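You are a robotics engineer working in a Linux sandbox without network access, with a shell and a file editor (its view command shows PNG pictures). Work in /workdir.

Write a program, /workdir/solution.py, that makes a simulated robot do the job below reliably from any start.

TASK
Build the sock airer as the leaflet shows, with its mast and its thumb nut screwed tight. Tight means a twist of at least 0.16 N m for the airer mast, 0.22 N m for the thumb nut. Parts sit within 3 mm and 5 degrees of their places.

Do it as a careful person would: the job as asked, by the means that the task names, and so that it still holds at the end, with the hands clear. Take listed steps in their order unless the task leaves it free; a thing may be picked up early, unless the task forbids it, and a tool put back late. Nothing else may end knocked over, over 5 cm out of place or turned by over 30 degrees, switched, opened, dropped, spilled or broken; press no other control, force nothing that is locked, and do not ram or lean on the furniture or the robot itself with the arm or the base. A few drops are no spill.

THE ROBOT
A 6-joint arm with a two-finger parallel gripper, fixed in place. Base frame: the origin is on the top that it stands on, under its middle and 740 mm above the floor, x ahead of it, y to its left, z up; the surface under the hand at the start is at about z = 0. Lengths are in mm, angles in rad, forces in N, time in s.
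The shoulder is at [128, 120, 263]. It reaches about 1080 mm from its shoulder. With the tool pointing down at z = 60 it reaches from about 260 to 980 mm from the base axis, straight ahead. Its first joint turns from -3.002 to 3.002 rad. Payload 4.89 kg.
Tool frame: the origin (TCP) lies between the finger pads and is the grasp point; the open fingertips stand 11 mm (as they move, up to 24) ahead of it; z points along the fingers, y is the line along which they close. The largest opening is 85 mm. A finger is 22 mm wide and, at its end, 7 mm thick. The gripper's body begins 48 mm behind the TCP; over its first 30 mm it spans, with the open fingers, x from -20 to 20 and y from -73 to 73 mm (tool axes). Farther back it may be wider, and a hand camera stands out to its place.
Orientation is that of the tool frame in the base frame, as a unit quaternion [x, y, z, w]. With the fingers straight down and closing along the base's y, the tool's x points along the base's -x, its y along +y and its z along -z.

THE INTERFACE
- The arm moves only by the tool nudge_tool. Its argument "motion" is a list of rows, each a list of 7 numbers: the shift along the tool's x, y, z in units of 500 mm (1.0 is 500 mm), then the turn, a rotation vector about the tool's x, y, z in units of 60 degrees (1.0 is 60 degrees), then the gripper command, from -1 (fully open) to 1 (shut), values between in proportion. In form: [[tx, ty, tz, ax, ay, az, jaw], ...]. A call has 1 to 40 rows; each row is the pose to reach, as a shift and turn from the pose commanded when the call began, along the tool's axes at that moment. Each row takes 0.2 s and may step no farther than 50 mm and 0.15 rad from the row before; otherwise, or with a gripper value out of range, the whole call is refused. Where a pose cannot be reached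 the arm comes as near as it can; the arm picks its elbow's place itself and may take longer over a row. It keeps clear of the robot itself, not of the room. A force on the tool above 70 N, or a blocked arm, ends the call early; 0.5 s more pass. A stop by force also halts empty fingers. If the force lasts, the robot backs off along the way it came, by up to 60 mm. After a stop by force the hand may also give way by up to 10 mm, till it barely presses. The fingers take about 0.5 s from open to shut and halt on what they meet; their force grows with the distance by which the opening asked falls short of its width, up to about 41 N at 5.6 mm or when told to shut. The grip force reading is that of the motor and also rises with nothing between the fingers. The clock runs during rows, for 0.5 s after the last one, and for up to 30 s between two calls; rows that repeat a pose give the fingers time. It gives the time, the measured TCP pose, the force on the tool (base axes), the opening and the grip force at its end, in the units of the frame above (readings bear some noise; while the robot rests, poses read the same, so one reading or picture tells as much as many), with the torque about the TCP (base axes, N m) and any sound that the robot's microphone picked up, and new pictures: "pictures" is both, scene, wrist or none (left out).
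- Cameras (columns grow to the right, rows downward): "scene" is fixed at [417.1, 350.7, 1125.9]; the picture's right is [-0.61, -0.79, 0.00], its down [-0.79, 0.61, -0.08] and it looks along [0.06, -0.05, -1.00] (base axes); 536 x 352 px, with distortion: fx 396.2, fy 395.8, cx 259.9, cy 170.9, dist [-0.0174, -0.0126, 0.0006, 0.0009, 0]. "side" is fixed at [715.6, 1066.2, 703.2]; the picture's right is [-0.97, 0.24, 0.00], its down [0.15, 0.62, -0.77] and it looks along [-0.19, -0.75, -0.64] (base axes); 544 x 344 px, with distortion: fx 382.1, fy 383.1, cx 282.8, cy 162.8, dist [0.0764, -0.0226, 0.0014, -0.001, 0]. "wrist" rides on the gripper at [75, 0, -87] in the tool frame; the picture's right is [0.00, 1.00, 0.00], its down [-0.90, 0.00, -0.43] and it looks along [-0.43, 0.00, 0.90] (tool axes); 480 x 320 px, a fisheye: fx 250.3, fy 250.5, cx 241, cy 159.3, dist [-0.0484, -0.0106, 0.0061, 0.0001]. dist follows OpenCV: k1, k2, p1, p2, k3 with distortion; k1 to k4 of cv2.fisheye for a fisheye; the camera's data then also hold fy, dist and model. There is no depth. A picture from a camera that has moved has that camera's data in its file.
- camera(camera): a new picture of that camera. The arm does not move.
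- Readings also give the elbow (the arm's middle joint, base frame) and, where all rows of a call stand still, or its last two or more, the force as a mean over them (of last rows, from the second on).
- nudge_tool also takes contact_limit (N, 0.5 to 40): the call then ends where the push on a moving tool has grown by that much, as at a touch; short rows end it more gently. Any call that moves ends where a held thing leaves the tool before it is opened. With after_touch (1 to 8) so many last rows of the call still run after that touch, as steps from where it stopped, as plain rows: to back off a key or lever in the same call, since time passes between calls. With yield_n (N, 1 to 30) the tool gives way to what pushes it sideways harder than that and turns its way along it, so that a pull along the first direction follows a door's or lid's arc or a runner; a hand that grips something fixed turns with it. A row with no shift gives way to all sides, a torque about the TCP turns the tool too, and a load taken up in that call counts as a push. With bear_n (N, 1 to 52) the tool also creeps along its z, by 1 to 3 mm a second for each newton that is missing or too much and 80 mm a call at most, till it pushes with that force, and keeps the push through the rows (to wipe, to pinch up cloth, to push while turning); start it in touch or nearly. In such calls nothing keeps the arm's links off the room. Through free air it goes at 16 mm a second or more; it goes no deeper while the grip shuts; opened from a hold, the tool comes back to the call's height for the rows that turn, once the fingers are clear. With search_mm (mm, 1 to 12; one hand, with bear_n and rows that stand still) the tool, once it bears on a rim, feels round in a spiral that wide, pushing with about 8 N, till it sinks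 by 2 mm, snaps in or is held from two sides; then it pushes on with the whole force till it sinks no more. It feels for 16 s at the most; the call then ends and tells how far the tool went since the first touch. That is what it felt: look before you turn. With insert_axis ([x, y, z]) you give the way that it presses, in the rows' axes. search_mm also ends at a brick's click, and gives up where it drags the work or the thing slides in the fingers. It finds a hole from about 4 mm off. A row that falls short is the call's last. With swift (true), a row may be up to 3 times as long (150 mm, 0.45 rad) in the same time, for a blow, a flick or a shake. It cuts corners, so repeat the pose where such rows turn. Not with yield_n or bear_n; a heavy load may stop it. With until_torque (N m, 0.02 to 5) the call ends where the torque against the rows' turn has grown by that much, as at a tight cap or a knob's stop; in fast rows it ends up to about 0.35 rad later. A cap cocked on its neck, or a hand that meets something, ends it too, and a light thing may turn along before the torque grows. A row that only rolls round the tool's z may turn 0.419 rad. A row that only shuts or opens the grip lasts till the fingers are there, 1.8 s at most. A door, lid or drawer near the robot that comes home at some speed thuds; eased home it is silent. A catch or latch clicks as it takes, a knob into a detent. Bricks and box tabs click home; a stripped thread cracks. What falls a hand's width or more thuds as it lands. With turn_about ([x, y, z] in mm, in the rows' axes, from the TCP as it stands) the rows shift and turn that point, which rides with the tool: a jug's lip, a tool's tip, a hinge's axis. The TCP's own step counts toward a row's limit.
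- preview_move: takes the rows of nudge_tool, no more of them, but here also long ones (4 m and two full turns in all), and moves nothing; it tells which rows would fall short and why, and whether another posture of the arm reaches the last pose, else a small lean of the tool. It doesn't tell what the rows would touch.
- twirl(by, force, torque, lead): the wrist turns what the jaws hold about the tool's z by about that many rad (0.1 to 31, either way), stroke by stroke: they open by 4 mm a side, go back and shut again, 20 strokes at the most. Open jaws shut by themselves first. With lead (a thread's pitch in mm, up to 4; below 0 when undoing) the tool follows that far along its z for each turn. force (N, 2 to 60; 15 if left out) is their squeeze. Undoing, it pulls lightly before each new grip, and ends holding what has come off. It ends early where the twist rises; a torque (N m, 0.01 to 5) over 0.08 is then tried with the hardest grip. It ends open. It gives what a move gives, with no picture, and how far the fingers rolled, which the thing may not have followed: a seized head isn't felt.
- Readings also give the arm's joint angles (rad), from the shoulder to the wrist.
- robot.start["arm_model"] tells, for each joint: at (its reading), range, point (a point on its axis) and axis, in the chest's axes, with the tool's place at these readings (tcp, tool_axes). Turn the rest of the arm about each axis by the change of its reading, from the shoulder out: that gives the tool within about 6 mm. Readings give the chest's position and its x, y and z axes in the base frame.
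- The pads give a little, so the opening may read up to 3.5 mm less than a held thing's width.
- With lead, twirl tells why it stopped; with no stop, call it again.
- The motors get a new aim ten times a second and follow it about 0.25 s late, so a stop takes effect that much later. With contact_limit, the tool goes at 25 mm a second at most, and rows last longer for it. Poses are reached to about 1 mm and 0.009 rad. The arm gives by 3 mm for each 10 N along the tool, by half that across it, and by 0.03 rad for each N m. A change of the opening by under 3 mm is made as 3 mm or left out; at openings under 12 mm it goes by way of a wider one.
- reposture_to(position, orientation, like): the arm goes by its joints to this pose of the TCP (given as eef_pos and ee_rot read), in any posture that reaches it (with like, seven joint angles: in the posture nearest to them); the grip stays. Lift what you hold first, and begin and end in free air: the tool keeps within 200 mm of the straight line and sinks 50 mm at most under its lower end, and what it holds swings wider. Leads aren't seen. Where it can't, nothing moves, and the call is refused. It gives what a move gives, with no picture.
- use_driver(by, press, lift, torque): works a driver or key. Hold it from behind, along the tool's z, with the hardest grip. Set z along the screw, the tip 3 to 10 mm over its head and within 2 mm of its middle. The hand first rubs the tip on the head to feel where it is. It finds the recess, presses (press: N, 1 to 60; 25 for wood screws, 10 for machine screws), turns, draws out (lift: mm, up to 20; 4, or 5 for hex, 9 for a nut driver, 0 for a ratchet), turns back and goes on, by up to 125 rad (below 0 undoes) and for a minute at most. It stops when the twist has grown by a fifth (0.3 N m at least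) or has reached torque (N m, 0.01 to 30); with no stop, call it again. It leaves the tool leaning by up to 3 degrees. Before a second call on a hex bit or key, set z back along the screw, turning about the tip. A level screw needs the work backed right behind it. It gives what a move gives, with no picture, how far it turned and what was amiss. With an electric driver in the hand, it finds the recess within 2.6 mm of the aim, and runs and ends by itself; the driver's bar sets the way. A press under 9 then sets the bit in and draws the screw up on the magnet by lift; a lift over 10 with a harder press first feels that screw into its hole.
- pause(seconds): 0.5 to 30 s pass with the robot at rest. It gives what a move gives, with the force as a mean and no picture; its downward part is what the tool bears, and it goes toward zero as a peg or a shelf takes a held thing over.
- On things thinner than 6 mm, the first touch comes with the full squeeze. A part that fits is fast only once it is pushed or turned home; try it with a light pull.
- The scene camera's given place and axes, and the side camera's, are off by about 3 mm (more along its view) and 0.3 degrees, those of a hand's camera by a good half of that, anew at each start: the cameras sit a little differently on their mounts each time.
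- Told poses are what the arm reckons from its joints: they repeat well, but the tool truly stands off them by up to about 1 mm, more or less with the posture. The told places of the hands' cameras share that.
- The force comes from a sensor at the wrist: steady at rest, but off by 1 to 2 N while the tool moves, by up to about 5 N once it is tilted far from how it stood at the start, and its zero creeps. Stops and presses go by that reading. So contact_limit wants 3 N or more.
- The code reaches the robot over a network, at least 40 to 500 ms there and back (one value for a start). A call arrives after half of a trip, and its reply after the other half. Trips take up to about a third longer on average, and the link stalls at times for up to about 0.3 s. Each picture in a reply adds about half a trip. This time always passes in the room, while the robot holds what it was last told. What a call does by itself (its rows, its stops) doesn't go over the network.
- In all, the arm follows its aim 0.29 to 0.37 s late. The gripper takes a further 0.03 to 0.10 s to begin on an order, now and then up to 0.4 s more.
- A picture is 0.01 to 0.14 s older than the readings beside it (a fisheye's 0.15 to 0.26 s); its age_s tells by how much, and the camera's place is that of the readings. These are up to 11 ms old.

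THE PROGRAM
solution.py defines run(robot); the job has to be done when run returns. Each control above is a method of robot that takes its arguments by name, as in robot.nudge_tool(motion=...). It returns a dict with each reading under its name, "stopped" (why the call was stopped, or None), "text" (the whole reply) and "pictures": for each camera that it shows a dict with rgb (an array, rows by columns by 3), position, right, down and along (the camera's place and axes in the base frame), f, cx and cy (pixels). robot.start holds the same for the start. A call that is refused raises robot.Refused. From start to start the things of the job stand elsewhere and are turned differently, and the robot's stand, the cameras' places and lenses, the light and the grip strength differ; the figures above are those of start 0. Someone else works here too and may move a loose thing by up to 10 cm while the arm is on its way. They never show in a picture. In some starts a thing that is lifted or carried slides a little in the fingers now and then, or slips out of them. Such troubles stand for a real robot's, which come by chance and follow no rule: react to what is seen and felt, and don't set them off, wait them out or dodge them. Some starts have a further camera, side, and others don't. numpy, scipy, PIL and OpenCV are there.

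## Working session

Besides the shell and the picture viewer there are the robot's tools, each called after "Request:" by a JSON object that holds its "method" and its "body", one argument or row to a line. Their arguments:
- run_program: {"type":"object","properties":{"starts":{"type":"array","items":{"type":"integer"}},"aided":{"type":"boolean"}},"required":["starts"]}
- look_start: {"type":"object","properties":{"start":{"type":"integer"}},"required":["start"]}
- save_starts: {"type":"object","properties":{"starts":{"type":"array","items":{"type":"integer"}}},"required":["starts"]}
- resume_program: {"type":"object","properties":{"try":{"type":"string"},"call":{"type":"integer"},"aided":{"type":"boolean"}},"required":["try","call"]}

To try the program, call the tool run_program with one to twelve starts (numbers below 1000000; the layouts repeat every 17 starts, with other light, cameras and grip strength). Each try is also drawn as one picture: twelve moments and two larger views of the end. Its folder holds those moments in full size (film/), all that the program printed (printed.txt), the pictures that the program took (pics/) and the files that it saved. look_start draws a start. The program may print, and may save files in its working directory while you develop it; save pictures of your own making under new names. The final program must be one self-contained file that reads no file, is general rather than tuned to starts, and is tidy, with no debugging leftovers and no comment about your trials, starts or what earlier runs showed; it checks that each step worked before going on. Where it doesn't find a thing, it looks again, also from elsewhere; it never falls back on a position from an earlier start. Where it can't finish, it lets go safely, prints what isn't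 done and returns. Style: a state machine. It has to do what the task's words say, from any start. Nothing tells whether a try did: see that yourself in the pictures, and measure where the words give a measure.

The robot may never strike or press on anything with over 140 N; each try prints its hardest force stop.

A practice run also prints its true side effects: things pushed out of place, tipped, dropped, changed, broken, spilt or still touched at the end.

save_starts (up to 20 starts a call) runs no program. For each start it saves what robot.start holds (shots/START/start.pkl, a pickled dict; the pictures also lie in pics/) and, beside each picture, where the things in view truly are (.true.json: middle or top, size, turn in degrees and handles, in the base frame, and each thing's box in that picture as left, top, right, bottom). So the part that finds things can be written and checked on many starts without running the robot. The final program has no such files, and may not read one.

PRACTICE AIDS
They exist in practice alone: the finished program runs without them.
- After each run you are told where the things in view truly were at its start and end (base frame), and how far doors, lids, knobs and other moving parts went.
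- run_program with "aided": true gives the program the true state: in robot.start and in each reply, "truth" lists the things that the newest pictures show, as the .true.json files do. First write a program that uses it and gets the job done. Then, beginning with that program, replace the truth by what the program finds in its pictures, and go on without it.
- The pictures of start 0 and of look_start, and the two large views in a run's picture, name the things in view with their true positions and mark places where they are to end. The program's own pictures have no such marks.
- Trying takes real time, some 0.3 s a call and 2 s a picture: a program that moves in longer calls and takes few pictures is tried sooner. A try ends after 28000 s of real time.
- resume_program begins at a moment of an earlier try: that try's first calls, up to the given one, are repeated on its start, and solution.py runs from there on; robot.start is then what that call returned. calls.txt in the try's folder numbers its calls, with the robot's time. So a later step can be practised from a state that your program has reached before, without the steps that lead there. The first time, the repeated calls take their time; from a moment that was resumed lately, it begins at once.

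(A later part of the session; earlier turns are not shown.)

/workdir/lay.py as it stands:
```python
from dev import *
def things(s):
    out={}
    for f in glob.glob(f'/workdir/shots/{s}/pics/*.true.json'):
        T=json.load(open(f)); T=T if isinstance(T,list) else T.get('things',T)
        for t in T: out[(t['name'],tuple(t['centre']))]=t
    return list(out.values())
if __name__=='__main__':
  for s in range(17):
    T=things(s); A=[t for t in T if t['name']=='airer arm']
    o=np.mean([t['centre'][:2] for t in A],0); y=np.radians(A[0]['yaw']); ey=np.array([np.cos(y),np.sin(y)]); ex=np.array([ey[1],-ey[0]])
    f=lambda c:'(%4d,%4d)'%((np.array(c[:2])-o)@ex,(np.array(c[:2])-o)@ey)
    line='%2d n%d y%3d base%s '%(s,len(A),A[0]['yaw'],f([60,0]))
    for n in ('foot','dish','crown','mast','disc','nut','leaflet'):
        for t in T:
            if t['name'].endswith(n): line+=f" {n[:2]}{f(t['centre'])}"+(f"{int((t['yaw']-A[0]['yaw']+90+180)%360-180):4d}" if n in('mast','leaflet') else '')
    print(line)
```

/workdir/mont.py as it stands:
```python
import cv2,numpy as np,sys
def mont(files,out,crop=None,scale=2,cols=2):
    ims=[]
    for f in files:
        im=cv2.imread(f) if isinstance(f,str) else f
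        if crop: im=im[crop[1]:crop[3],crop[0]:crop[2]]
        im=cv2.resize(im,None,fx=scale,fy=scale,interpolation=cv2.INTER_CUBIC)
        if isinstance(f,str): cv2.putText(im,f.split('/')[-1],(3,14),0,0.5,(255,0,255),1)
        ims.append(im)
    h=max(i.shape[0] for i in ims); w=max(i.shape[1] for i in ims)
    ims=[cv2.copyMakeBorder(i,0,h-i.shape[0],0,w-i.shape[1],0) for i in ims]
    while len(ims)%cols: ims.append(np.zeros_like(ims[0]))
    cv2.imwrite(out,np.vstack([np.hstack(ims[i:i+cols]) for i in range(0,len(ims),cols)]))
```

```bash
cd /workdir; ls; ls src; cat src/kin.py
```

```text
dev.py
ex1.py
ex2.py
ex3.py
ex4.py
ex5.py
ex6.py
ex7.py
ex8.py
ex9.py
geo.py
lay.py
lib0.py
mont.py
pics
runs
shots
solution.py
src
start0
t1.py
t2.py
t3.py
t4.py
t5.py
t6.py
t7.py
v
kin.py
parts.py
vision.py
x_arm.py
x_model.py
x_util.py
"""Builds the sock airer: dish, mast, crown, six arms, locking disc and thumb nut, in the leaflet's order.

Every part is found in pictures, taken with a grasp planned round its neighbours, measured again
in the fingers, and felt onto its seat. Lengths are in mm, angles in rad, in the robot's base frame.
"""
import itertools
import math
from dataclasses import dataclass
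from enum import Enum
from functools import cached_property, lru_cache

import cv2
import numpy as np
from scipy import ndimage
from scipy.optimize import least_squares
from scipy.spatial.transform import Rotation

EX, EY, UP = np.eye(3)


# ---------------------------------------------------------------- geometry

def unit(v):
    v = np.asarray(v, float)
    return v / np.linalg.norm(v)


def turn(rotvec):
    return Rotation.from_rotvec(rotvec).as_matrix()


def rotvec(matrix):
    return Rotation.from_matrix(matrix).as_rotvec()


def heading(angle):
    return np.array([math.cos(angle), math.sin(angle), 0.0])


def bearing(v):
    return math.atan2(v[1], v[0])


def wrap(angle, period=2 * math.pi):
    return (angle + period / 2) % period - period / 2


def axes(z, x_hint):
    """Rotation whose z is given and whose x lies as near to x_hint as it can."""
    z = unit(z)
    x = unit(x_hint - z * (x_hint @ z))
    return np.column_stack([x, np.cross(z, x), z])


def pointing_down(yaw, lean=0.0):
    """Tool axes with the camera's side toward yaw, and the hand leant toward that side by lean."""
    return axes(-UP, heading(yaw)) @ turn(-lean * EY)


class Pose:
    """A rigid transform: place p and axes R."""

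    def __init__(self, p=(0.0, 0.0, 0.0), R=np.eye(3)):
        self.p, self.R = np.array(p, float), np.array(R, float)

    def __matmul__(self, other):
        return Pose(self.p + self.R @ other.p, self.R @ other.R)

    def __call__(self, points):
        return np.asarray(points, float) @ self.R.T + self.p

    def inv(self):
        return Pose(-self.R.T @ self.p, self.R.T)

    def shifted(self, by):
        return Pose(self.p + by, self.R)

    def at_height(self, z):
        return Pose((self.p[0], self.p[1], z), self.R)

    def toward(self, other, t):
        return Pose(self.p + t * (other.p - self.p), self.R @ turn(t * rotvec(self.R.T @ other.R)))

    def gap(self, other):
        """Distance and angle to another pose."""
        return np.linalg.norm(other.p - self.p), np.linalg.norm(rotvec(self.R.T @ other.R))


class Kinematics:
    """Closed-form model of the arm, elbow up, in the posture family that it starts in."""

    def __init__(self, start):
        model, used = start["arm_model"], [0, 1, 3, 4, 5, 6]
        point = np.array(model["point"])[used]
        side = np.array(model["axis"][1])
        self.range = np.array(model["range"])[used]
        self.origin = np.array(start["chest position"]) + point[0]
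        flat = point - np.outer(point @ side, side)
        self.upper, self.fore = np.linalg.norm(np.diff(flat[1:4], axis=0), axis=1)
        self.offset = (point[5] - point[0]) @ side
        self.wrist = math.sqrt(np.sum((flat[5] - flat[4]) ** 2) - ((point[5] - point[4]) @ model["axis"][6]) ** 2)
        self.tool = (np.array(model["tcp"]) - point[4]) @ model["axis"][6]

    def chain(self, q):
        """The tool's pose, and the shoulder, elbow and three wrist points."""
        out, side = heading(q[0]), heading(q[0] + math.pi / 2)
        elbow = self.origin + self.upper * (math.sin(q[1]) * out + math.cos(q[1]) * UP)
        wrist1 = elbow + self.fore * (math.sin(q[1] + q[2]) * out + math.cos(q[1] + q[2]) * UP)
        pitch = q[1] + q[2] - q[3]
        link = math.cos(pitch) * out - math.sin(pitch) * UP
        wrist2 = wrist1 + self.offset * side
        wrist3 = wrist2 + self.wrist * link
        z = math.cos(q[4]) * side - math.sin(q[4]) * (math.sin(pitch) * out + math.cos(pitch) * UP)
        x = -link * math.cos(q[5]) - np.cross(z, link) * math.sin(q[5])
        pose = Pose(wrist3 + self.tool * z, np.column_stack([x, np.cross(z, x), z]))
        return pose, (self.origin, elbow, wrist1, wrist2, wrist3)

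    def solve(self, pose):
        """Joint angles for a pose, or None where it is out of reach or near a limit."""
        z = pose.R[:, 2]
        centre = pose.p - self.tool * z - self.origin
        radius = math.hypot(centre[0], centre[1])
        if radius < self.offset + 40:
            return None
        q0 = bearing(centre) - math.asin(self.offset / radius)
        out, side = heading(q0), heading(q0 + math.pi / 2)
        q4 = math.acos(np.clip(z @ side, -1, 1))
        pitch = math.atan2(-z @ out, -z[2])
        link = math.cos(pitch) * out - math.sin(pitch) * UP
        wrist1 = centre - self.wrist * link
        a, b = wrist1 @ out, wrist1[2]
        bend = (a * a + b * b - self.upper ** 2 - self.fore ** 2) / (2 * self.upper * self.fore)
        if abs(bend) >= 1:
            return None
        q2 = math.acos(bend)
        q1 = math.atan2(a, b) - math.atan2(self.fore * math.sin(q2), self.upper + self.fore * bend)
        x = pose.R[:, 0]
        q = np.array([q0, q1, q2, q1 + q2 - pitch, q4, math.atan2(-np.cross(z, link) @ x, -link @ x)])
        inside = np.all(q > self.range[:, 0] + 0.06) and np.all(q < self.range[:, 1] - 0.06)
        return q if inside and q2 > 0.25 and math.sin(q4) > 0.3 else None
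```

```bash
cd /workdir; cat src/vision.py
```

```text
# ---------------------------------------------------------------- the hand's form

FINGER_REACH = ([0, 18, 26, 34, 41, 50, 58, 70, 85], [24, 24, 23.7, 23, 22.3, 21, 19.4, 16.3, 10.7])
FINGER_HALF_WIDTH = 11
FULL_OPENING = 85


def finger_reach(opening):
    """How far the fingertips stand ahead of the TCP."""
    return float(np.interp(opening, *FINGER_REACH))


def finger_blocks(opening):
    """The fingers as convex blocks, each a list of corners in the tool frame."""
    tip, half = finger_reach(opening), opening / 2
    knuckle = (half + 25.5, tip - 51)
    outlines = [
        (FINGER_HALF_WIDTH, [(half, tip), (half + 7.5, tip), (half + 7.5, tip - 38), (half, tip - 38)]),
        (13.5, [(half + 7, tip - 15), (half + 14, tip - 19), (half + 32, tip - 50), (half + 26, tip - 58),
                (half + 2, tip - 45)]),
        (13.5, [(knuckle[0] + 6, knuckle[1]), (knuckle[0] - 6, knuckle[1]), (56, -88), (68, -88), (63, -58)]),
        (19.5, [(half + 13, tip - 39), (half + 1, tip - 39), (6, -78), (22, -78), knuckle]),
    ]
    return [np.array([(x, side * y, z) for y, z in outline for x in (-depth, depth)])
            for side in (-1, 1) for depth, outline in outlines]


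def thinned(points, cell):
    """One of the points for each cell of a grid, the earliest first."""
    return points[np.sort(np.unique(np.round(points / cell), axis=0, return_index=True)[1])]


@lru_cache
def hand_balls(opening):
    """The hand with its camera as balls in the tool frame: rows of x, y, z and radius."""
    points = np.array([a + t * (b - a) for t in (0, 1, 0.5, 0.25, 0.75) for block in finger_blocks(opening)
                       for a, b in itertools.combinations(block, 2)])
    points = np.vstack([thinned(points[points[:, 2] > 0], 4), thinned(points[points[:, 2] <= 0], 12)])
    body = [(0, 0, z, 44) for z in range(-105, -230, -30)]
    camera = [(x, 0, z, 24) for x in (-36, 50, 78) for z in (-96, -116)]
    return np.vstack([np.column_stack([points, np.zeros(len(points))]), body, camera])


# ---------------------------------------------------------------- pictures

def ramp(value, low, high):
    return np.clip((value - low) / (high - low), 0, 1).astype(np.float32)


class View:
    """A picture, the pose of the camera that took it, and a mask of the pixels that show the room."""

    def __init__(self, picture, camera=None, tool=None):
        self.lens, self.tool = picture, tool
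        self.camera = camera or told_camera(picture)
        self.rgb = np.asarray(picture["rgb"], np.float32)
        self.usable = np.zeros(self.rgb.shape[:2], np.float32)
        self.usable[3:-3, 3:-3] = 1
        if picture["model"] == "fisheye":
            rows, cols = np.indices(self.usable.shape)
            self.usable[np.hypot(cols - picture["cx"], rows - picture["cy"]) > 0.97 * picture["f"]] = 0

    def hide(self, points, margin=4):
        """Masks the pixels that a convex body covers."""
        hull = cv2.convexHull(self.project(points).clip(-5000, 5000).round().astype(np.int32))
        cv2.fillConvexPoly(self.usable, hull, 0)
        cv2.polylines(self.usable, [hull], True, 0, 2 * margin)

    def hide_hand(self, opening):
        self.usable[int(self.project(self.tool((38, 0, -62)))[1]) - 4:] = 0
        for block in finger_blocks(opening):
            self.hide(self.tool(block))

    def project(self, points, camera=None):
        camera, lens, k = camera or self.camera, self.lens, self.lens["dist"]
        x, y, z = np.moveaxis((points - camera.p) @ camera.R, -1, 0)
        if lens["model"] == "fisheye":
            r = np.hypot(x, y) + 1e-9
            t = np.arctan2(r, z)
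            t2 = np.minimum(t * t, 2.0)
            scale = t * (1 + t2 * (k[0] + t2 * (k[1] + t2 * (k[2] + t2 * k[3])))) / r
            u, v = x * scale, y * scale
        else:
            x, y = x / np.maximum(z, 1), y / np.maximum(z, 1)
            r2 = np.minimum(x * x + y * y, 1.5)
            scale = 1 + r2 * (k[0] + r2 * (k[1] + r2 * k[4]))
            u = x * scale + 2 * k[2] * x * y + k[3] * (r2 + 2 * x * x)
            v = y * scale + k[2] * (r2 + 2 * y * y) + 2 * k[3] * x * y
        return np.stack([lens["cx"] + lens["f"] * u, lens["cy"] + lens["fy"] * v], -1)

    @staticmethod
    def sample(image, uv):
        """The image's values at pixel positions of any shape; zero outside it."""
        grid = np.clip(uv, -9, 9999).reshape(len(uv), -1, 2).astype(np.float32)
        values = cv2.remap(image, grid, None, cv2.INTER_LINEAR)
        return values.reshape(uv.shape[:-1] + image.shape[2:])

    def share(self, colour, points):
        """How much of a colour shows at a set of points (the last axis but one); hidden points count half."""
        uv = self.project(points)
        seen = self.sample(self.usable, uv)
        return (self.sample(self.colours[colour], uv) * seen).sum(-1) / (0.5 + 0.5 * seen).sum(-1)

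    @cached_property
    def colours(self):
        """How well each pixel matches each named colour, from 0 to 1."""
        r, g, b = np.moveaxis(cv2.GaussianBlur(self.rgb, (0, 0), 0.7) + 6, -1, 0)
        teal, warm = (g - r) / (g + r), (g - b) / (g + b)
        blue = ramp(-warm, 0.06, 0.13) * ramp((b - r) / (b + r), 0.05, 0.18)
        table = ramp(teal, 0.045, 0.105) * (1 - blue)
        level = g / (np.median(g[table > 0.9]) if (table > 0.9).any() else 120.0)
        plain = (1 - table) * (1 - blue) * ramp(teal, -0.2, -0.12)
        neutral = plain * ramp(-warm, -0.12, -0.07)
        black = np.maximum(ramp(-level, -0.75, -0.5) * plain, ramp(-level, -0.42, -0.3) * (1 - blue))
        wood = ramp(warm, 0.06, 0.11) * ramp(-warm, -0.4, -0.27) * ramp(-teal, -0.01, 0.02) * ramp(level, 0.5, 0.8)
        return {
            "blue": blue,
            "red": ramp(-teal, 0.12, 0.24),
            "yellow": ramp(warm, 0.27, 0.40) * ramp(teal, -0.2, -0.13),
            "white": neutral * ramp(level, 0.9, 1.15),
            "grey": np.maximum(neutral * ramp(-level, -1.45, -1.2), black),
            "metal": neutral,
            "black": black,
            "wood": wood,
            "table": table * (1 - black),
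            "ground": np.maximum(table * (1 - black), wood),
        }


def told_camera(picture):
    return Pose(picture["position"], np.column_stack([picture[key] for key in ("right", "down", "along")]))


# ---------------------------------------------------------------- shapes and their fit to pictures

OUTLINE, CREASE, HOLE = range(3)


class Shape:
    """A thing's edges in its own frame. Each is a point, a tangent and the normals of its two faces."""

    def __init__(self, rounding=0.0):
        self.rounding = rounding
        self.edges, self.kinds, self.colours, self.drums = np.zeros((0, 4, 3)), [], [], []

    def prism(self, corners, low, high, colour, kind=OUTLINE, pitch=2.0, frame=Pose()):
        """Adds a prism over an anticlockwise outline; of a hole, only the upper rim."""
        corners = np.array([(x, y, 0.0) for x, y in corners])
        sides = np.roll(corners, -1, 0) - corners
        normals = np.array([np.cross(unit(side), UP) for side in sides])
        rows = []
        for i, (corner, side, normal) in enumerate(zip(corners, sides, normals)):
            count = max(1, int(np.linalg.norm(side) / pitch))
            margin = 0.5 if count == 1 else 1.5 / np.linalg.norm(side)
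            for t in np.linspace(margin, 1 - margin, count):
                point = corner + t * side
                rows.append((point + high * UP, unit(side), UP, -normal if kind == HOLE else normal, kind))
                if kind != HOLE:
                    rows.append((point + low * UP, unit(side), -UP, normal, OUTLINE))
            if kind != HOLE:
                rows += [(corner + z * UP, UP, normals[i - 1], normal, OUTLINE)
                         for z in np.arange(low + 1.5, high - 1, pitch)]
        edges = np.array([row[:4] for row in rows]) @ frame.R.T
        edges[:, 0] += frame.p
        self.edges = np.vstack([self.edges, edges])
        self.kinds += [row[4] for row in rows]
        self.colours += [colour] * len(rows)
        return self

    def cylinder(self, diameter, low, high, colour, kind=OUTLINE):
        count = int(np.clip(diameter * 1.5, 24, 110))
        radius = diameter / 2 * (1 + 2.5 / count ** 2)
        if kind != HOLE:
            self.drums.append((diameter / 2, low, high))
        return self.prism([radius * heading(2 * math.pi * i / count)[:2] for i in range(count)], low, high, colour, kind)

    def seen_from(self, eye, inner):
        """Points, tangents, outward directions and colours of the edges that show from the eye."""
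        (point, tangent, first, second), kind = np.moveaxis(self.edges, 1, 0), np.array(self.kinds)
        sight = eye - point
        sight /= np.linalg.norm(sight, axis=1)[:, None]
        front, other = (sight * first).sum(1) > 0, (sight * second).sum(1) > 0
        outline = (front != other) & (kind != HOLE)
        if len(self.drums) > 1:
            index = np.flatnonzero(outline)
            steps = np.r_[-np.arange(1, 60, 1.5), np.arange(1, 60, 1.5)]
            line = point[index, None] + steps[:, None] * sight[index, None]
            radius, z = np.hypot(line[..., 0], line[..., 1]), line[..., 2]
            for drum, low, high in self.drums:
                outline[index[((radius < drum - 0.3) & (z > low + 0.2) & (z < high - 0.2)).any(1)]] = False
        across = np.cross(tangent, sight)
        across *= (np.sign((across * (first + second)).sum(1)) / (np.linalg.norm(across, axis=1) + 1e-9))[:, None]
        square = outline & ((first * second).sum(1) < 0.5)
        point = point + self.rounding * square[:, None] * (across - first - second)
        keep = outline | (inner & front & ((kind == HOLE) | (other & (kind == CREASE))))
        outward = np.where(outline[:, None], first + second, second)
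        return point[keep], tangent[keep], outward[keep], np.array(self.colours)[keep]


def match_edges(view, shape, pose, reach, fine):
    """Pairs a shape's edges with the picture's: by colour from afar, by contrast when fine.

    Gives the shape's points, the pixels found for them, the normals there, and how many were sought.
    """
    point, tangent, outward, colour = shape.seen_from(pose.inv()(view.camera.p), fine)
    uv = view.project(pose(point))
    along = view.project(pose(point + 0.3 * tangent)) - uv
    along /= np.linalg.norm(along, axis=1)[:, None] + 1e-9
    normal = np.column_stack([along[:, 1], -along[:, 0]])
    normal *= np.sign(((view.project(pose(point + 0.3 * outward)) - uv) * normal).sum(1) + 1e-12)[:, None]
    shown = view.sample(view.usable, uv) > 0.99 if len(uv) else np.zeros(0, bool)
    point, uv, along, normal, colour = (a[shown] for a in (point, uv, along, normal, colour))
    if not len(point):
        return point, uv, normal, 0
    offsets = np.arange(-reach - 3, reach + 3.01, 0.5)
    line = uv[:, None] + offsets[:, None] * normal[:, None]
    match = np.zeros(line.shape[:2], np.float32)
    for name in set(colour):
        match[colour == name] = view.sample(view.colours[name], line[colour == name])
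    inside, outside = match[:, :-8], match[:, 8:]
    if fine:
        profile = sum(view.sample(view.rgb, line + shift * along[:, None]) for shift in (-0.8, 0, 0.8)) / 3
        strength = np.linalg.norm(profile[:, 5:-3] - profile[:, 3:-5], axis=2) / 40
        score = strength * (0.15 + inside)
    else:
        strength = score = (inside - outside + match[:, 2:-6] - match[:, 6:-2]) / 3
    offsets = offsets[4:-4]
    score = score * (view.sample(view.usable, line[:, 4:-4]) > 0.5) * np.exp(-0.35 * (offsets / reach) ** 2)
    peaks = (strength[:, 1:-1] >= strength[:, :-2]) & (strength[:, 1:-1] >= strength[:, 2:])
    best = 1 + np.argmax(score[:, 1:-1] * peaks, 1)
    index = np.arange(len(best))
    before, peak, after = (strength[index, best + i] for i in (-1, 0, 1))
    offset = offsets[best] + np.clip(0.25 * (after - before) / (2 * peak - before - after + 1e-6), -0.5, 0.5)
    good = peaks[index, best - 1] & (score[index, best] > 0.17)
    return point[good], (uv + offset[:, None] * normal)[good], normal[good], len(point)


@dataclass
class Fit:
    """A fitted pose, with the share and the number of edge points that the pictures bear out."""
    pose: Pose
    share: float
    count: int

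    def good(self, share=0.5, count=18):
        return self.share >= share and self.count >= count


FINE = [(2.5, True), (1.5, True), (1.5, True)]
NEAR = [(5, False)] + FINE
WIDE = [(16, False), (9, False)] + NEAR


def fit_shape(views, shape, pose, slack, stages=WIDE, about=None):
    """Moves a shape's pose till its edges lie on those in the pictures.

    slack is how far it may be off, in mm along and rad round the axes of the frame `about`
    (the base's axes at the shape's origin if left out); a zero holds that freedom fixed.
    """
    about = about or Pose(pose.p)
    slack = np.array(slack, float)
    free, local = slack > 0, about.inv() @ pose

    def moved(x):
        step = np.zeros(6)
        step[free] = x * slack[free]
        return about @ Pose(step[:3], turn(step[3:])) @ local

    def misses(x):
        at = moved(x)
        return np.concatenate([((view.project(at(point)) - uv) * normal).sum(1)
                               for view, (point, uv, normal, _) in zip(views, pairs)])

    x = np.zeros(free.sum())
    for reach, fine in stages:
        pairs = [match_edges(view, shape, moved(x), reach, fine) for view in views]
        if sum(len(pair[0]) for pair in pairs) < 8:
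            return Fit(moved(x), 0.0, 0)
        for _ in range(5):
            miss = misses(x)
            slope = np.column_stack([(misses(x + 1e-3 * e) - miss) / 1e-3 for e in np.eye(len(x))])
            weight = 1 / (1 + (miss / (0.3 * reach)) ** 2) / (0.5 * reach) ** 2
            x = x - np.linalg.solve(slope.T @ (weight[:, None] * slope) + np.eye(len(x)), slope.T @ (weight * miss) + x)
    count = int((np.abs(misses(x)) < 0.9).sum())
    return Fit(moved(x), count / sum(pair[3] for pair in pairs), count)


def best_fit(fits):
    return max(fits, key=lambda fit: fit.share * fit.count)


def fit_mount(views, shape, poses, mount):
    """The hand camera's pose on the tool that makes several views of one flat-standing thing agree."""
    pairs = [match_edges(view, shape, pose, 1.5, True) for view, pose in zip(views, poses)]

    def moved(x):
        return mount @ Pose(2.5 * x[:3], turn(0.004 * x[3:6]))

    def misses(x):
        at = poses[0].shifted(x[6:] * (10, 10, 0.3))
        return np.concatenate([x] + [((view.project(at(point), view.tool @ moved(x)) - uv) * normal).sum(1)
                                     for view, (point, uv, normal, _) in zip(views, pairs)])

    return moved(least_squares(misses, np.zeros(9), loss="soft_l1", f_scale=0.5).x)
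```

```bash
cd /workdir; cat src/parts.py; cat src/x_arm.py; cat dev.py; cat t7.py
```

```text
# ---------------------------------------------------------------- the kit

class Solid:
    """A box in a frame, widened by a radius round its z: a drum where the box has no breadth."""

    def __init__(self, pose, low, high, radius=0.0, comfort=10.0):
        self.pose, self.low, self.high, self.radius, self.comfort = pose, low, high, radius, comfort

    def placed(self, pose):
        return Solid(pose @ self.pose, self.low, self.high, self.radius, self.comfort)

    def distance(self, points):
        local = (points - self.pose.p) @ self.pose.R
        x, y, z = np.maximum(self.low - local, local - self.high).T
        flat = np.hypot(np.maximum(x, 0), np.maximum(y, 0)) + np.minimum(np.maximum(x, y), 0) - self.radius
        return np.hypot(np.maximum(flat, 0), np.maximum(z, 0)) + np.minimum(np.maximum(flat, z), 0)


def drum(radius, low, high, pose=Pose(), comfort=10.0):
    return Solid(pose, (0, 0, low), (0, 0, high), radius, comfort)


def rectangle(x0, x1, width, angle=0.0):
    corners = ((x0, -width / 2), (x1, -width / 2), (x1, width / 2), (x0, width / 2))
    return [(turn(angle * UP) @ (x, y, 0))[:2] for x, y in corners]


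class Kind:
    """A part of the kit. Its origin is the middle of the face that it is fitted by, its z the way up then."""

    def __init__(self, name, shape, width=0.0, tips=(), solids=None):
        self.name, self.shape, self.colour = name, shape, shape.colours[0]
        self.width, self.tips = width, tips
        self.solids = solids or [drum(*size) for size in shape.drums]
        self.points = thinned(shape.edges[:, 0], 7)
        self.radius = np.hypot(*shape.edges[:, 0, :2].T).max()
        self.height = shape.edges[:, 0, 2].max()


POCKETS, POCKET_RADIUS, TANG = 6, 19.0, 18.0


def pocket_angle(index):
    return 2 * math.pi * index / POCKETS


@lru_cache
def crown_shape(open_pockets=tuple(range(POCKETS))):
    shape = Shape().cylinder(58, 0, 24, "red", CREASE).cylinder(10.8, 0, 24, "red", HOLE)
    for index in open_pockets:
        shape.prism(rectangle(POCKET_RADIUS - 6.5, POCKET_RADIUS + 6.5, 9, pocket_angle(index)), 0, 24, "red", HOLE)
    return shape


FOOT = Kind("foot", Shape().cylinder(151, 0, 11.5, "grey", CREASE), solids=[drum(76, 0, 14), drum(16, 0, 50)])
DISH = Kind("dish", Shape().cylinder(132.5, 0, 12, "white").cylinder(122.3, 0, 12, "white", HOLE)
            .cylinder(33.4, 0, 21.5, "white", HOLE), 41, (6, 9), [drum(66, 0, 12), drum(21, 0, 22)])
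MAST = Kind("mast", Shape().cylinder(40, 0, 6, "black").cylinder(27.5, 6, 40, "black").cylinder(18, 40, 130, "metal")
            .cylinder(26, 130, 135, "metal").cylinder(10, 135, 179, "metal").cylinder(8, 179, 193, "metal"), 18)
CROWN = Kind("crown", crown_shape(), 58, (4, 10, 13))
ARM = Kind("arm", Shape(1.5).prism([(-6, 0), (6, 0), (6, TANG), (112, TANG), (112, 31.5), (-6, 31.5)], -4, 4, "blue",
                                   frame=Pose(R=turn(math.pi / 2 * EX))),
           8, solids=[Solid(Pose(), (-6, -4, -9), (112, 4, 32))])
DISC = Kind("disc", Shape().cylinder(54, 0, 8, "yellow", CREASE).cylinder(11.2, 0, 8, "yellow", HOLE), 54, (2, 3.5))
NUT = Kind("nut", Shape().cylinder(34, 0, 20.6, "black"), 34, (4, 7, 10), [drum(17, 0, 25)])
ARM.points = np.vstack([ARM.points, [(x, 0, -9) for x in (40, 70, 100)]])

SEAT = {DISH: 14.0, MAST: 36.0, CROWN: 171.0, ARM: 177.0, DISC: 209.0, NUT: 217.0}
STUD_TOP, MAST_TOP, COLLAR, PITCH = 50.0, 230.0, 135.0, 1.5
RACK_SEAT, RACK_PITCH = 22.5, 42.0
LEAFLET_FACE = Pose((0, 0, 0), turn(math.radians(70) * EX))
LEAFLET = Shape().prism([(-210, 0), (210, 0), (210, 282), (-210, 282)], -1, 0, "white", pitch=8, frame=LEAFLET_FACE)


# ---------------------------------------------------------------- finding things in a picture

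class Ground:
    """A picture redrawn on a level plane, in squares along the axes of a frame on that plane."""

    def __init__(self, view, height, R=np.eye(3)):
        camera = view.camera
        reach = min(900.0, 1.7 * camera.p[2])
        middle = camera.p + camera.R[:, 2] * min(camera.p[2], reach / 2)
        self.view, self.step = view, reach / 260
        self.frame = Pose((middle[0], middle[1], height), R)
        x, y = np.meshgrid(*[np.arange(-260, 261) * self.step] * 2)
        self.points = self.frame(np.stack([x, y, 0 * x], -1))
        self.uv = view.project(self.points)
        self.seen = view.sample(view.usable, self.uv)

    def colour(self, name):
        return self.view.sample(self.view.colours[name], self.uv) * self.seen

    def share(self, name, size, inside):
        """How much of a colour lies in a patch round each square; hidden squares count half."""
        count = math.ceil(size / self.step)
        patch = inside(*np.meshgrid(*[np.arange(-count, count + 1) * self.step] * 2)).astype(np.float32)
        return cv2.filter2D(self.colour(name), -1, patch) / cv2.filter2D(0.5 + 0.5 * self.seen, -1, patch)

    def ring(self, name, inner, outer):
        return self.share(name, outer, lambda x, y: (np.hypot(x, y) >= inner) & (np.hypot(x, y) <= outer))

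    def peaks(self, score, least, apart):
        tops = (score == ndimage.maximum_filter(score, int(apart / self.step) | 1)) & (score > least)
        return sorted(zip(score[tops], self.points[tops]), key=lambda peak: -peak[0])[:8]


def spot_round(view, kind):
    """Places where a round part may lie, as scores and poses."""
    ground, r = Ground(view, kind.height / 2), kind.radius
    hollow = 0.4 * r if kind in (DISH, FOOT, DISC) else 0
    body, beyond = ground.ring(kind.colour, hollow, 0.8 * r), ground.ring(kind.colour, r + 6, r + 16)
    score = body * (1 - beyond) * ramp(ground.ring("ground", r + 6, r + 16), 0.1, 0.8)
    return [(score, Pose(p).at_height(0)) for score, p in ground.peaks(score, 0.25, r)]


def spot_mast(view):
    """Places where the mast may lie: a black socket with a bright tube running from it."""
    ground, spots = Ground(view, 17), []
    ways = np.array([heading(angle) for angle in np.radians(np.arange(0, 360, 2))])
    sideways = np.cross(UP, ways)[:, None]
    for black, p in ground.peaks(ground.ring("black", 0, 13) * (1 - ground.ring("black", 30, 40)), 0.4, 30):
        tube = p + ways[:, None] * np.arange(28, 150, 4)[:, None]
        flanks = np.concatenate([tube + 24 * sideways, tube - 24 * sideways], 1)
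        score = black * view.share("metal", tube) * (1 - view.share("metal", flanks))
        way = ways[np.argmax(ndimage.gaussian_filter1d(score, 1, mode="wrap"))]
        spots.append((score.max(), Pose(p - 20 * way + 3 * UP, axes(way - 0.053 * UP, UP))))
    return [spot for spot in spots if spot[0] > 0.25]


def spot_arms(view, height):
    """Places where a blue bar may lie at a height. Which end bears the tang is left open."""
    ground, spots = Ground(view, height), []
    labels, count = ndimage.label(ground.colour("blue") > 0.4)
    for index in np.flatnonzero(np.bincount(labels.ravel())[1:] * ground.step ** 2 > 350) + 1:
        points = ground.points[labels == index]
        way = np.linalg.svd(points - points.mean(0), full_matrices=False)[2][0]
        along, length = points @ way, np.ptp(points @ way)
        middle = points.mean(0) + way * ((along.max() + along.min()) / 2 - along.mean())
        if 90 < length < 150 and len(points) * ground.step ** 2 < 22 * length:
            spots.append((1 - abs(length - 118) / 60, Pose(middle - 53 * way - 27 * UP, axes(UP, way))))
    return spots


def end_for_end(pose):
    """An arm's pose with its tang at the bar's other end."""
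    return pose @ Pose((106, 0, 0), turn(math.pi * UP))


def spot_board(view, R):
    """Places where the flat wooden board may lie, square to the given axes."""
    ground = Ground(view, 8, R)
    body = ground.share("wood", 100, lambda x, y: (abs(x) < 98) & (abs(y) < 33))
    border = ground.share("table", 115, lambda x, y: (abs(y) < 50) & ((abs(x) > 103) | (abs(y) > 38)))
    return [(score, Pose(p, R).at_height(0)) for score, p in ground.peaks(body * border, 0.3, 100)]


def spot(view, kind):
    spots = spot_mast(view) if kind is MAST else spot_arms(view, 10) if kind is ARM else spot_round(view, kind)
    return sorted(spots, key=lambda found: -found[0])

import pickle
class Arm:
    def __init__(self, robot):
        self.robot = robot; self.kin = Kinematics(robot.start); self.opening = 85.0
        self.read(robot.start); self.n=0
    def read(self, reply):
        self.reply = reply
        self.pose = Pose(reply["eef_pos"], Rotation.from_quat(reply["ee_rot"]).as_matrix())
        self.q = np.array(reply["joint angles"])[[0, 1, 3, 4, 5, 6]]
        self.force=np.array(reply['contact_force']); self.width=reply['gripper_width']
        return reply
    def rows(self, poses):
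        home = self.pose.inv(); jaw = 1 - self.opening / 42.5
        return [[*map(float, (home @ p).p / 500), *map(float, rotvec((home @ p).R) / (math.pi / 3)), float(jaw)] for p in poses]
    def follow(self, path, step=45, hold=1, **options):
        poses, last = [], self.pose
        for goal in path:
            d, a = last.gap(goal); n = max(1, math.ceil(d / step), math.ceil(a / 0.13))
            poses += [last.toward(goal, (i + 1) / n) for i in range(n)]; last = goal
        poses += [last] * hold
        while poses:
            n=min(len(poses),40)
            for i in range(n):
                if self.pose.gap(poses[i])[1]>2.5: n=i; break
            self.read(self.robot.nudge_tool(motion=self.rows(poses[:n]), **options)); poses = poses[n:]
            if self.reply["stopped"]:
                print('STOP', self.reply['stopped']); return False
        return True
    def settle(self, goal, tol=0.2, verbose=False):
        for _ in range(4):
            d, a = self.pose.gap(goal)
            if verbose: print('   err', (self.pose.p-goal.p).round(2), round(a,4))
            if d < tol and a < 0.003: return
            self.follow([goal])
    def travel(self, goal, z=260):
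        a, b = self.pose.at_height(max(z, self.pose.p[2])), goal.at_height(max(z, goal.p[2]))
        qa, qb = self.kin.solve(a), self.kin.solve(b)
        mid = [self.kin.chain(qa + (qb - qa) * t)[0] for t in np.linspace(0, 1, 8)[1:-1]] if qa is not None and qb is not None else []
        if not mid: print('no IK', qa, qb)
        return self.follow([a] + mid + [b, goal])
    def grip(self, opening):
        self.opening = opening
        self.read(self.robot.nudge_tool(motion=self.rows([self.pose]*2)))
    def snap(self, name, cam='wrist'):
        o = self.robot.camera(camera=cam); pic = o['pictures'][cam]
        pickle.dump((pic, self.pose.p, self.pose.R, o.get('truth'), self.width), open(f'{name}.pkl', 'wb'))
        cv2.imwrite(f'{name}.png', pic['rgb'][:, :, ::-1]); return pic
    def say(self, tag):
        r=self.reply; print(tag, 'p', r['eef_pos'], 'F', r['contact_force'], 'T', r['torque'], 'w', r['gripper_width'], r['gripper_force'], 'q', self.q.round(2))
def truth(reply,name):
    return [t for t in reply['truth'] if t['name']==name]
import pickle,sys,glob,json,os
import numpy as np, cv2
from mont import mont
def loadsrc(*names):
    g={}
    exec(compile(''.join(open(f'/workdir/src/{n}.py').read() for n in names),'src','exec'),g); return g
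def overlay(S,view,shape,pose,scale=4,margin=25,fine=True,box=None):
    pt,t,o,c=shape.seen_from(pose.inv()(view.camera.p),fine); uv=view.project(pose(pt))
    H,W=view.rgb.shape[:2]
    x0,y0=np.clip(uv.min(0)-margin,0,[W-20,H-20]).astype(int); x1,y1=np.clip(uv.max(0)+margin,[x0+20,y0+20],[W,H]).astype(int)
    if box: x0,y0,x1,y1=box
    im=(view.rgb*(0.6+0.4*view.usable[...,None]))[y0:y1,x0:x1,::-1].astype(np.uint8)
    im=cv2.resize(im,None,fx=scale,fy=scale,interpolation=cv2.INTER_CUBIC)
    f=lambda p:tuple(int(round(v)) for v in (p-[x0,y0]+0.5)*scale-0.5)
    for p in uv: cv2.circle(im,f(p),1,(255,0,255),-1)
    P,U,N,n=S['match_edges'](view,shape,pose,1.5,fine)
    for p in U: cv2.circle(im,f(p),1,(0,255,0),-1)
    return im
from dev import *
from lay import things
import time
S=loadsrc('kin','vision','parts'); globals().update(S)
np.set_printoptions(suppress=True,linewidth=200,precision=1)
for s in list(range(17))+list(range(100,120)):
    st=pickle.load(open(f'shots/{s}/start.pkl','rb')); v=View(st['pictures']['scene']); T=things(s); line='%3d'%s; t0=time.time()
    for k in (FOOT,DISH,MAST,CROWN,DISC,NUT):
        c=np.array([t for t in T if t['name'].endswith(k.name)][0]['centre'])
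        sp=spot(v,k); d=[np.linalg.norm((p([0,0,97*(k is MAST)])-c)[:2]) for _,p in sp]
        line+=' %s:'%k.name+','.join('%s%.2f'%('*' if e<20 else '',sc) for (sc,_),e in zip(sp[:3],d))+('(%.0f)'%min(d) if d else '')
    A=[np.array(t['centre']) for t in T if t['name']=='airer arm']; yaw=[t['yaw'] for t in T if t['name']=='airer arm'][0]
    sp=spot_arms(v,50); d=[min(np.linalg.norm((p([53,0,0])-c)[:2]) for c in A) for _,p in sp]
    R=turn(math.radians(yaw-90)*UP); b=spot_board(v,R)
    print(line,'arms',np.round(d).astype(int),'board',[(round(float(sc),2),(R.T@(p.p-np.mean(A,0)))[:2].round().tolist()) for sc,p in b][:2],'%.1fs'%(time.time()-t0))
```

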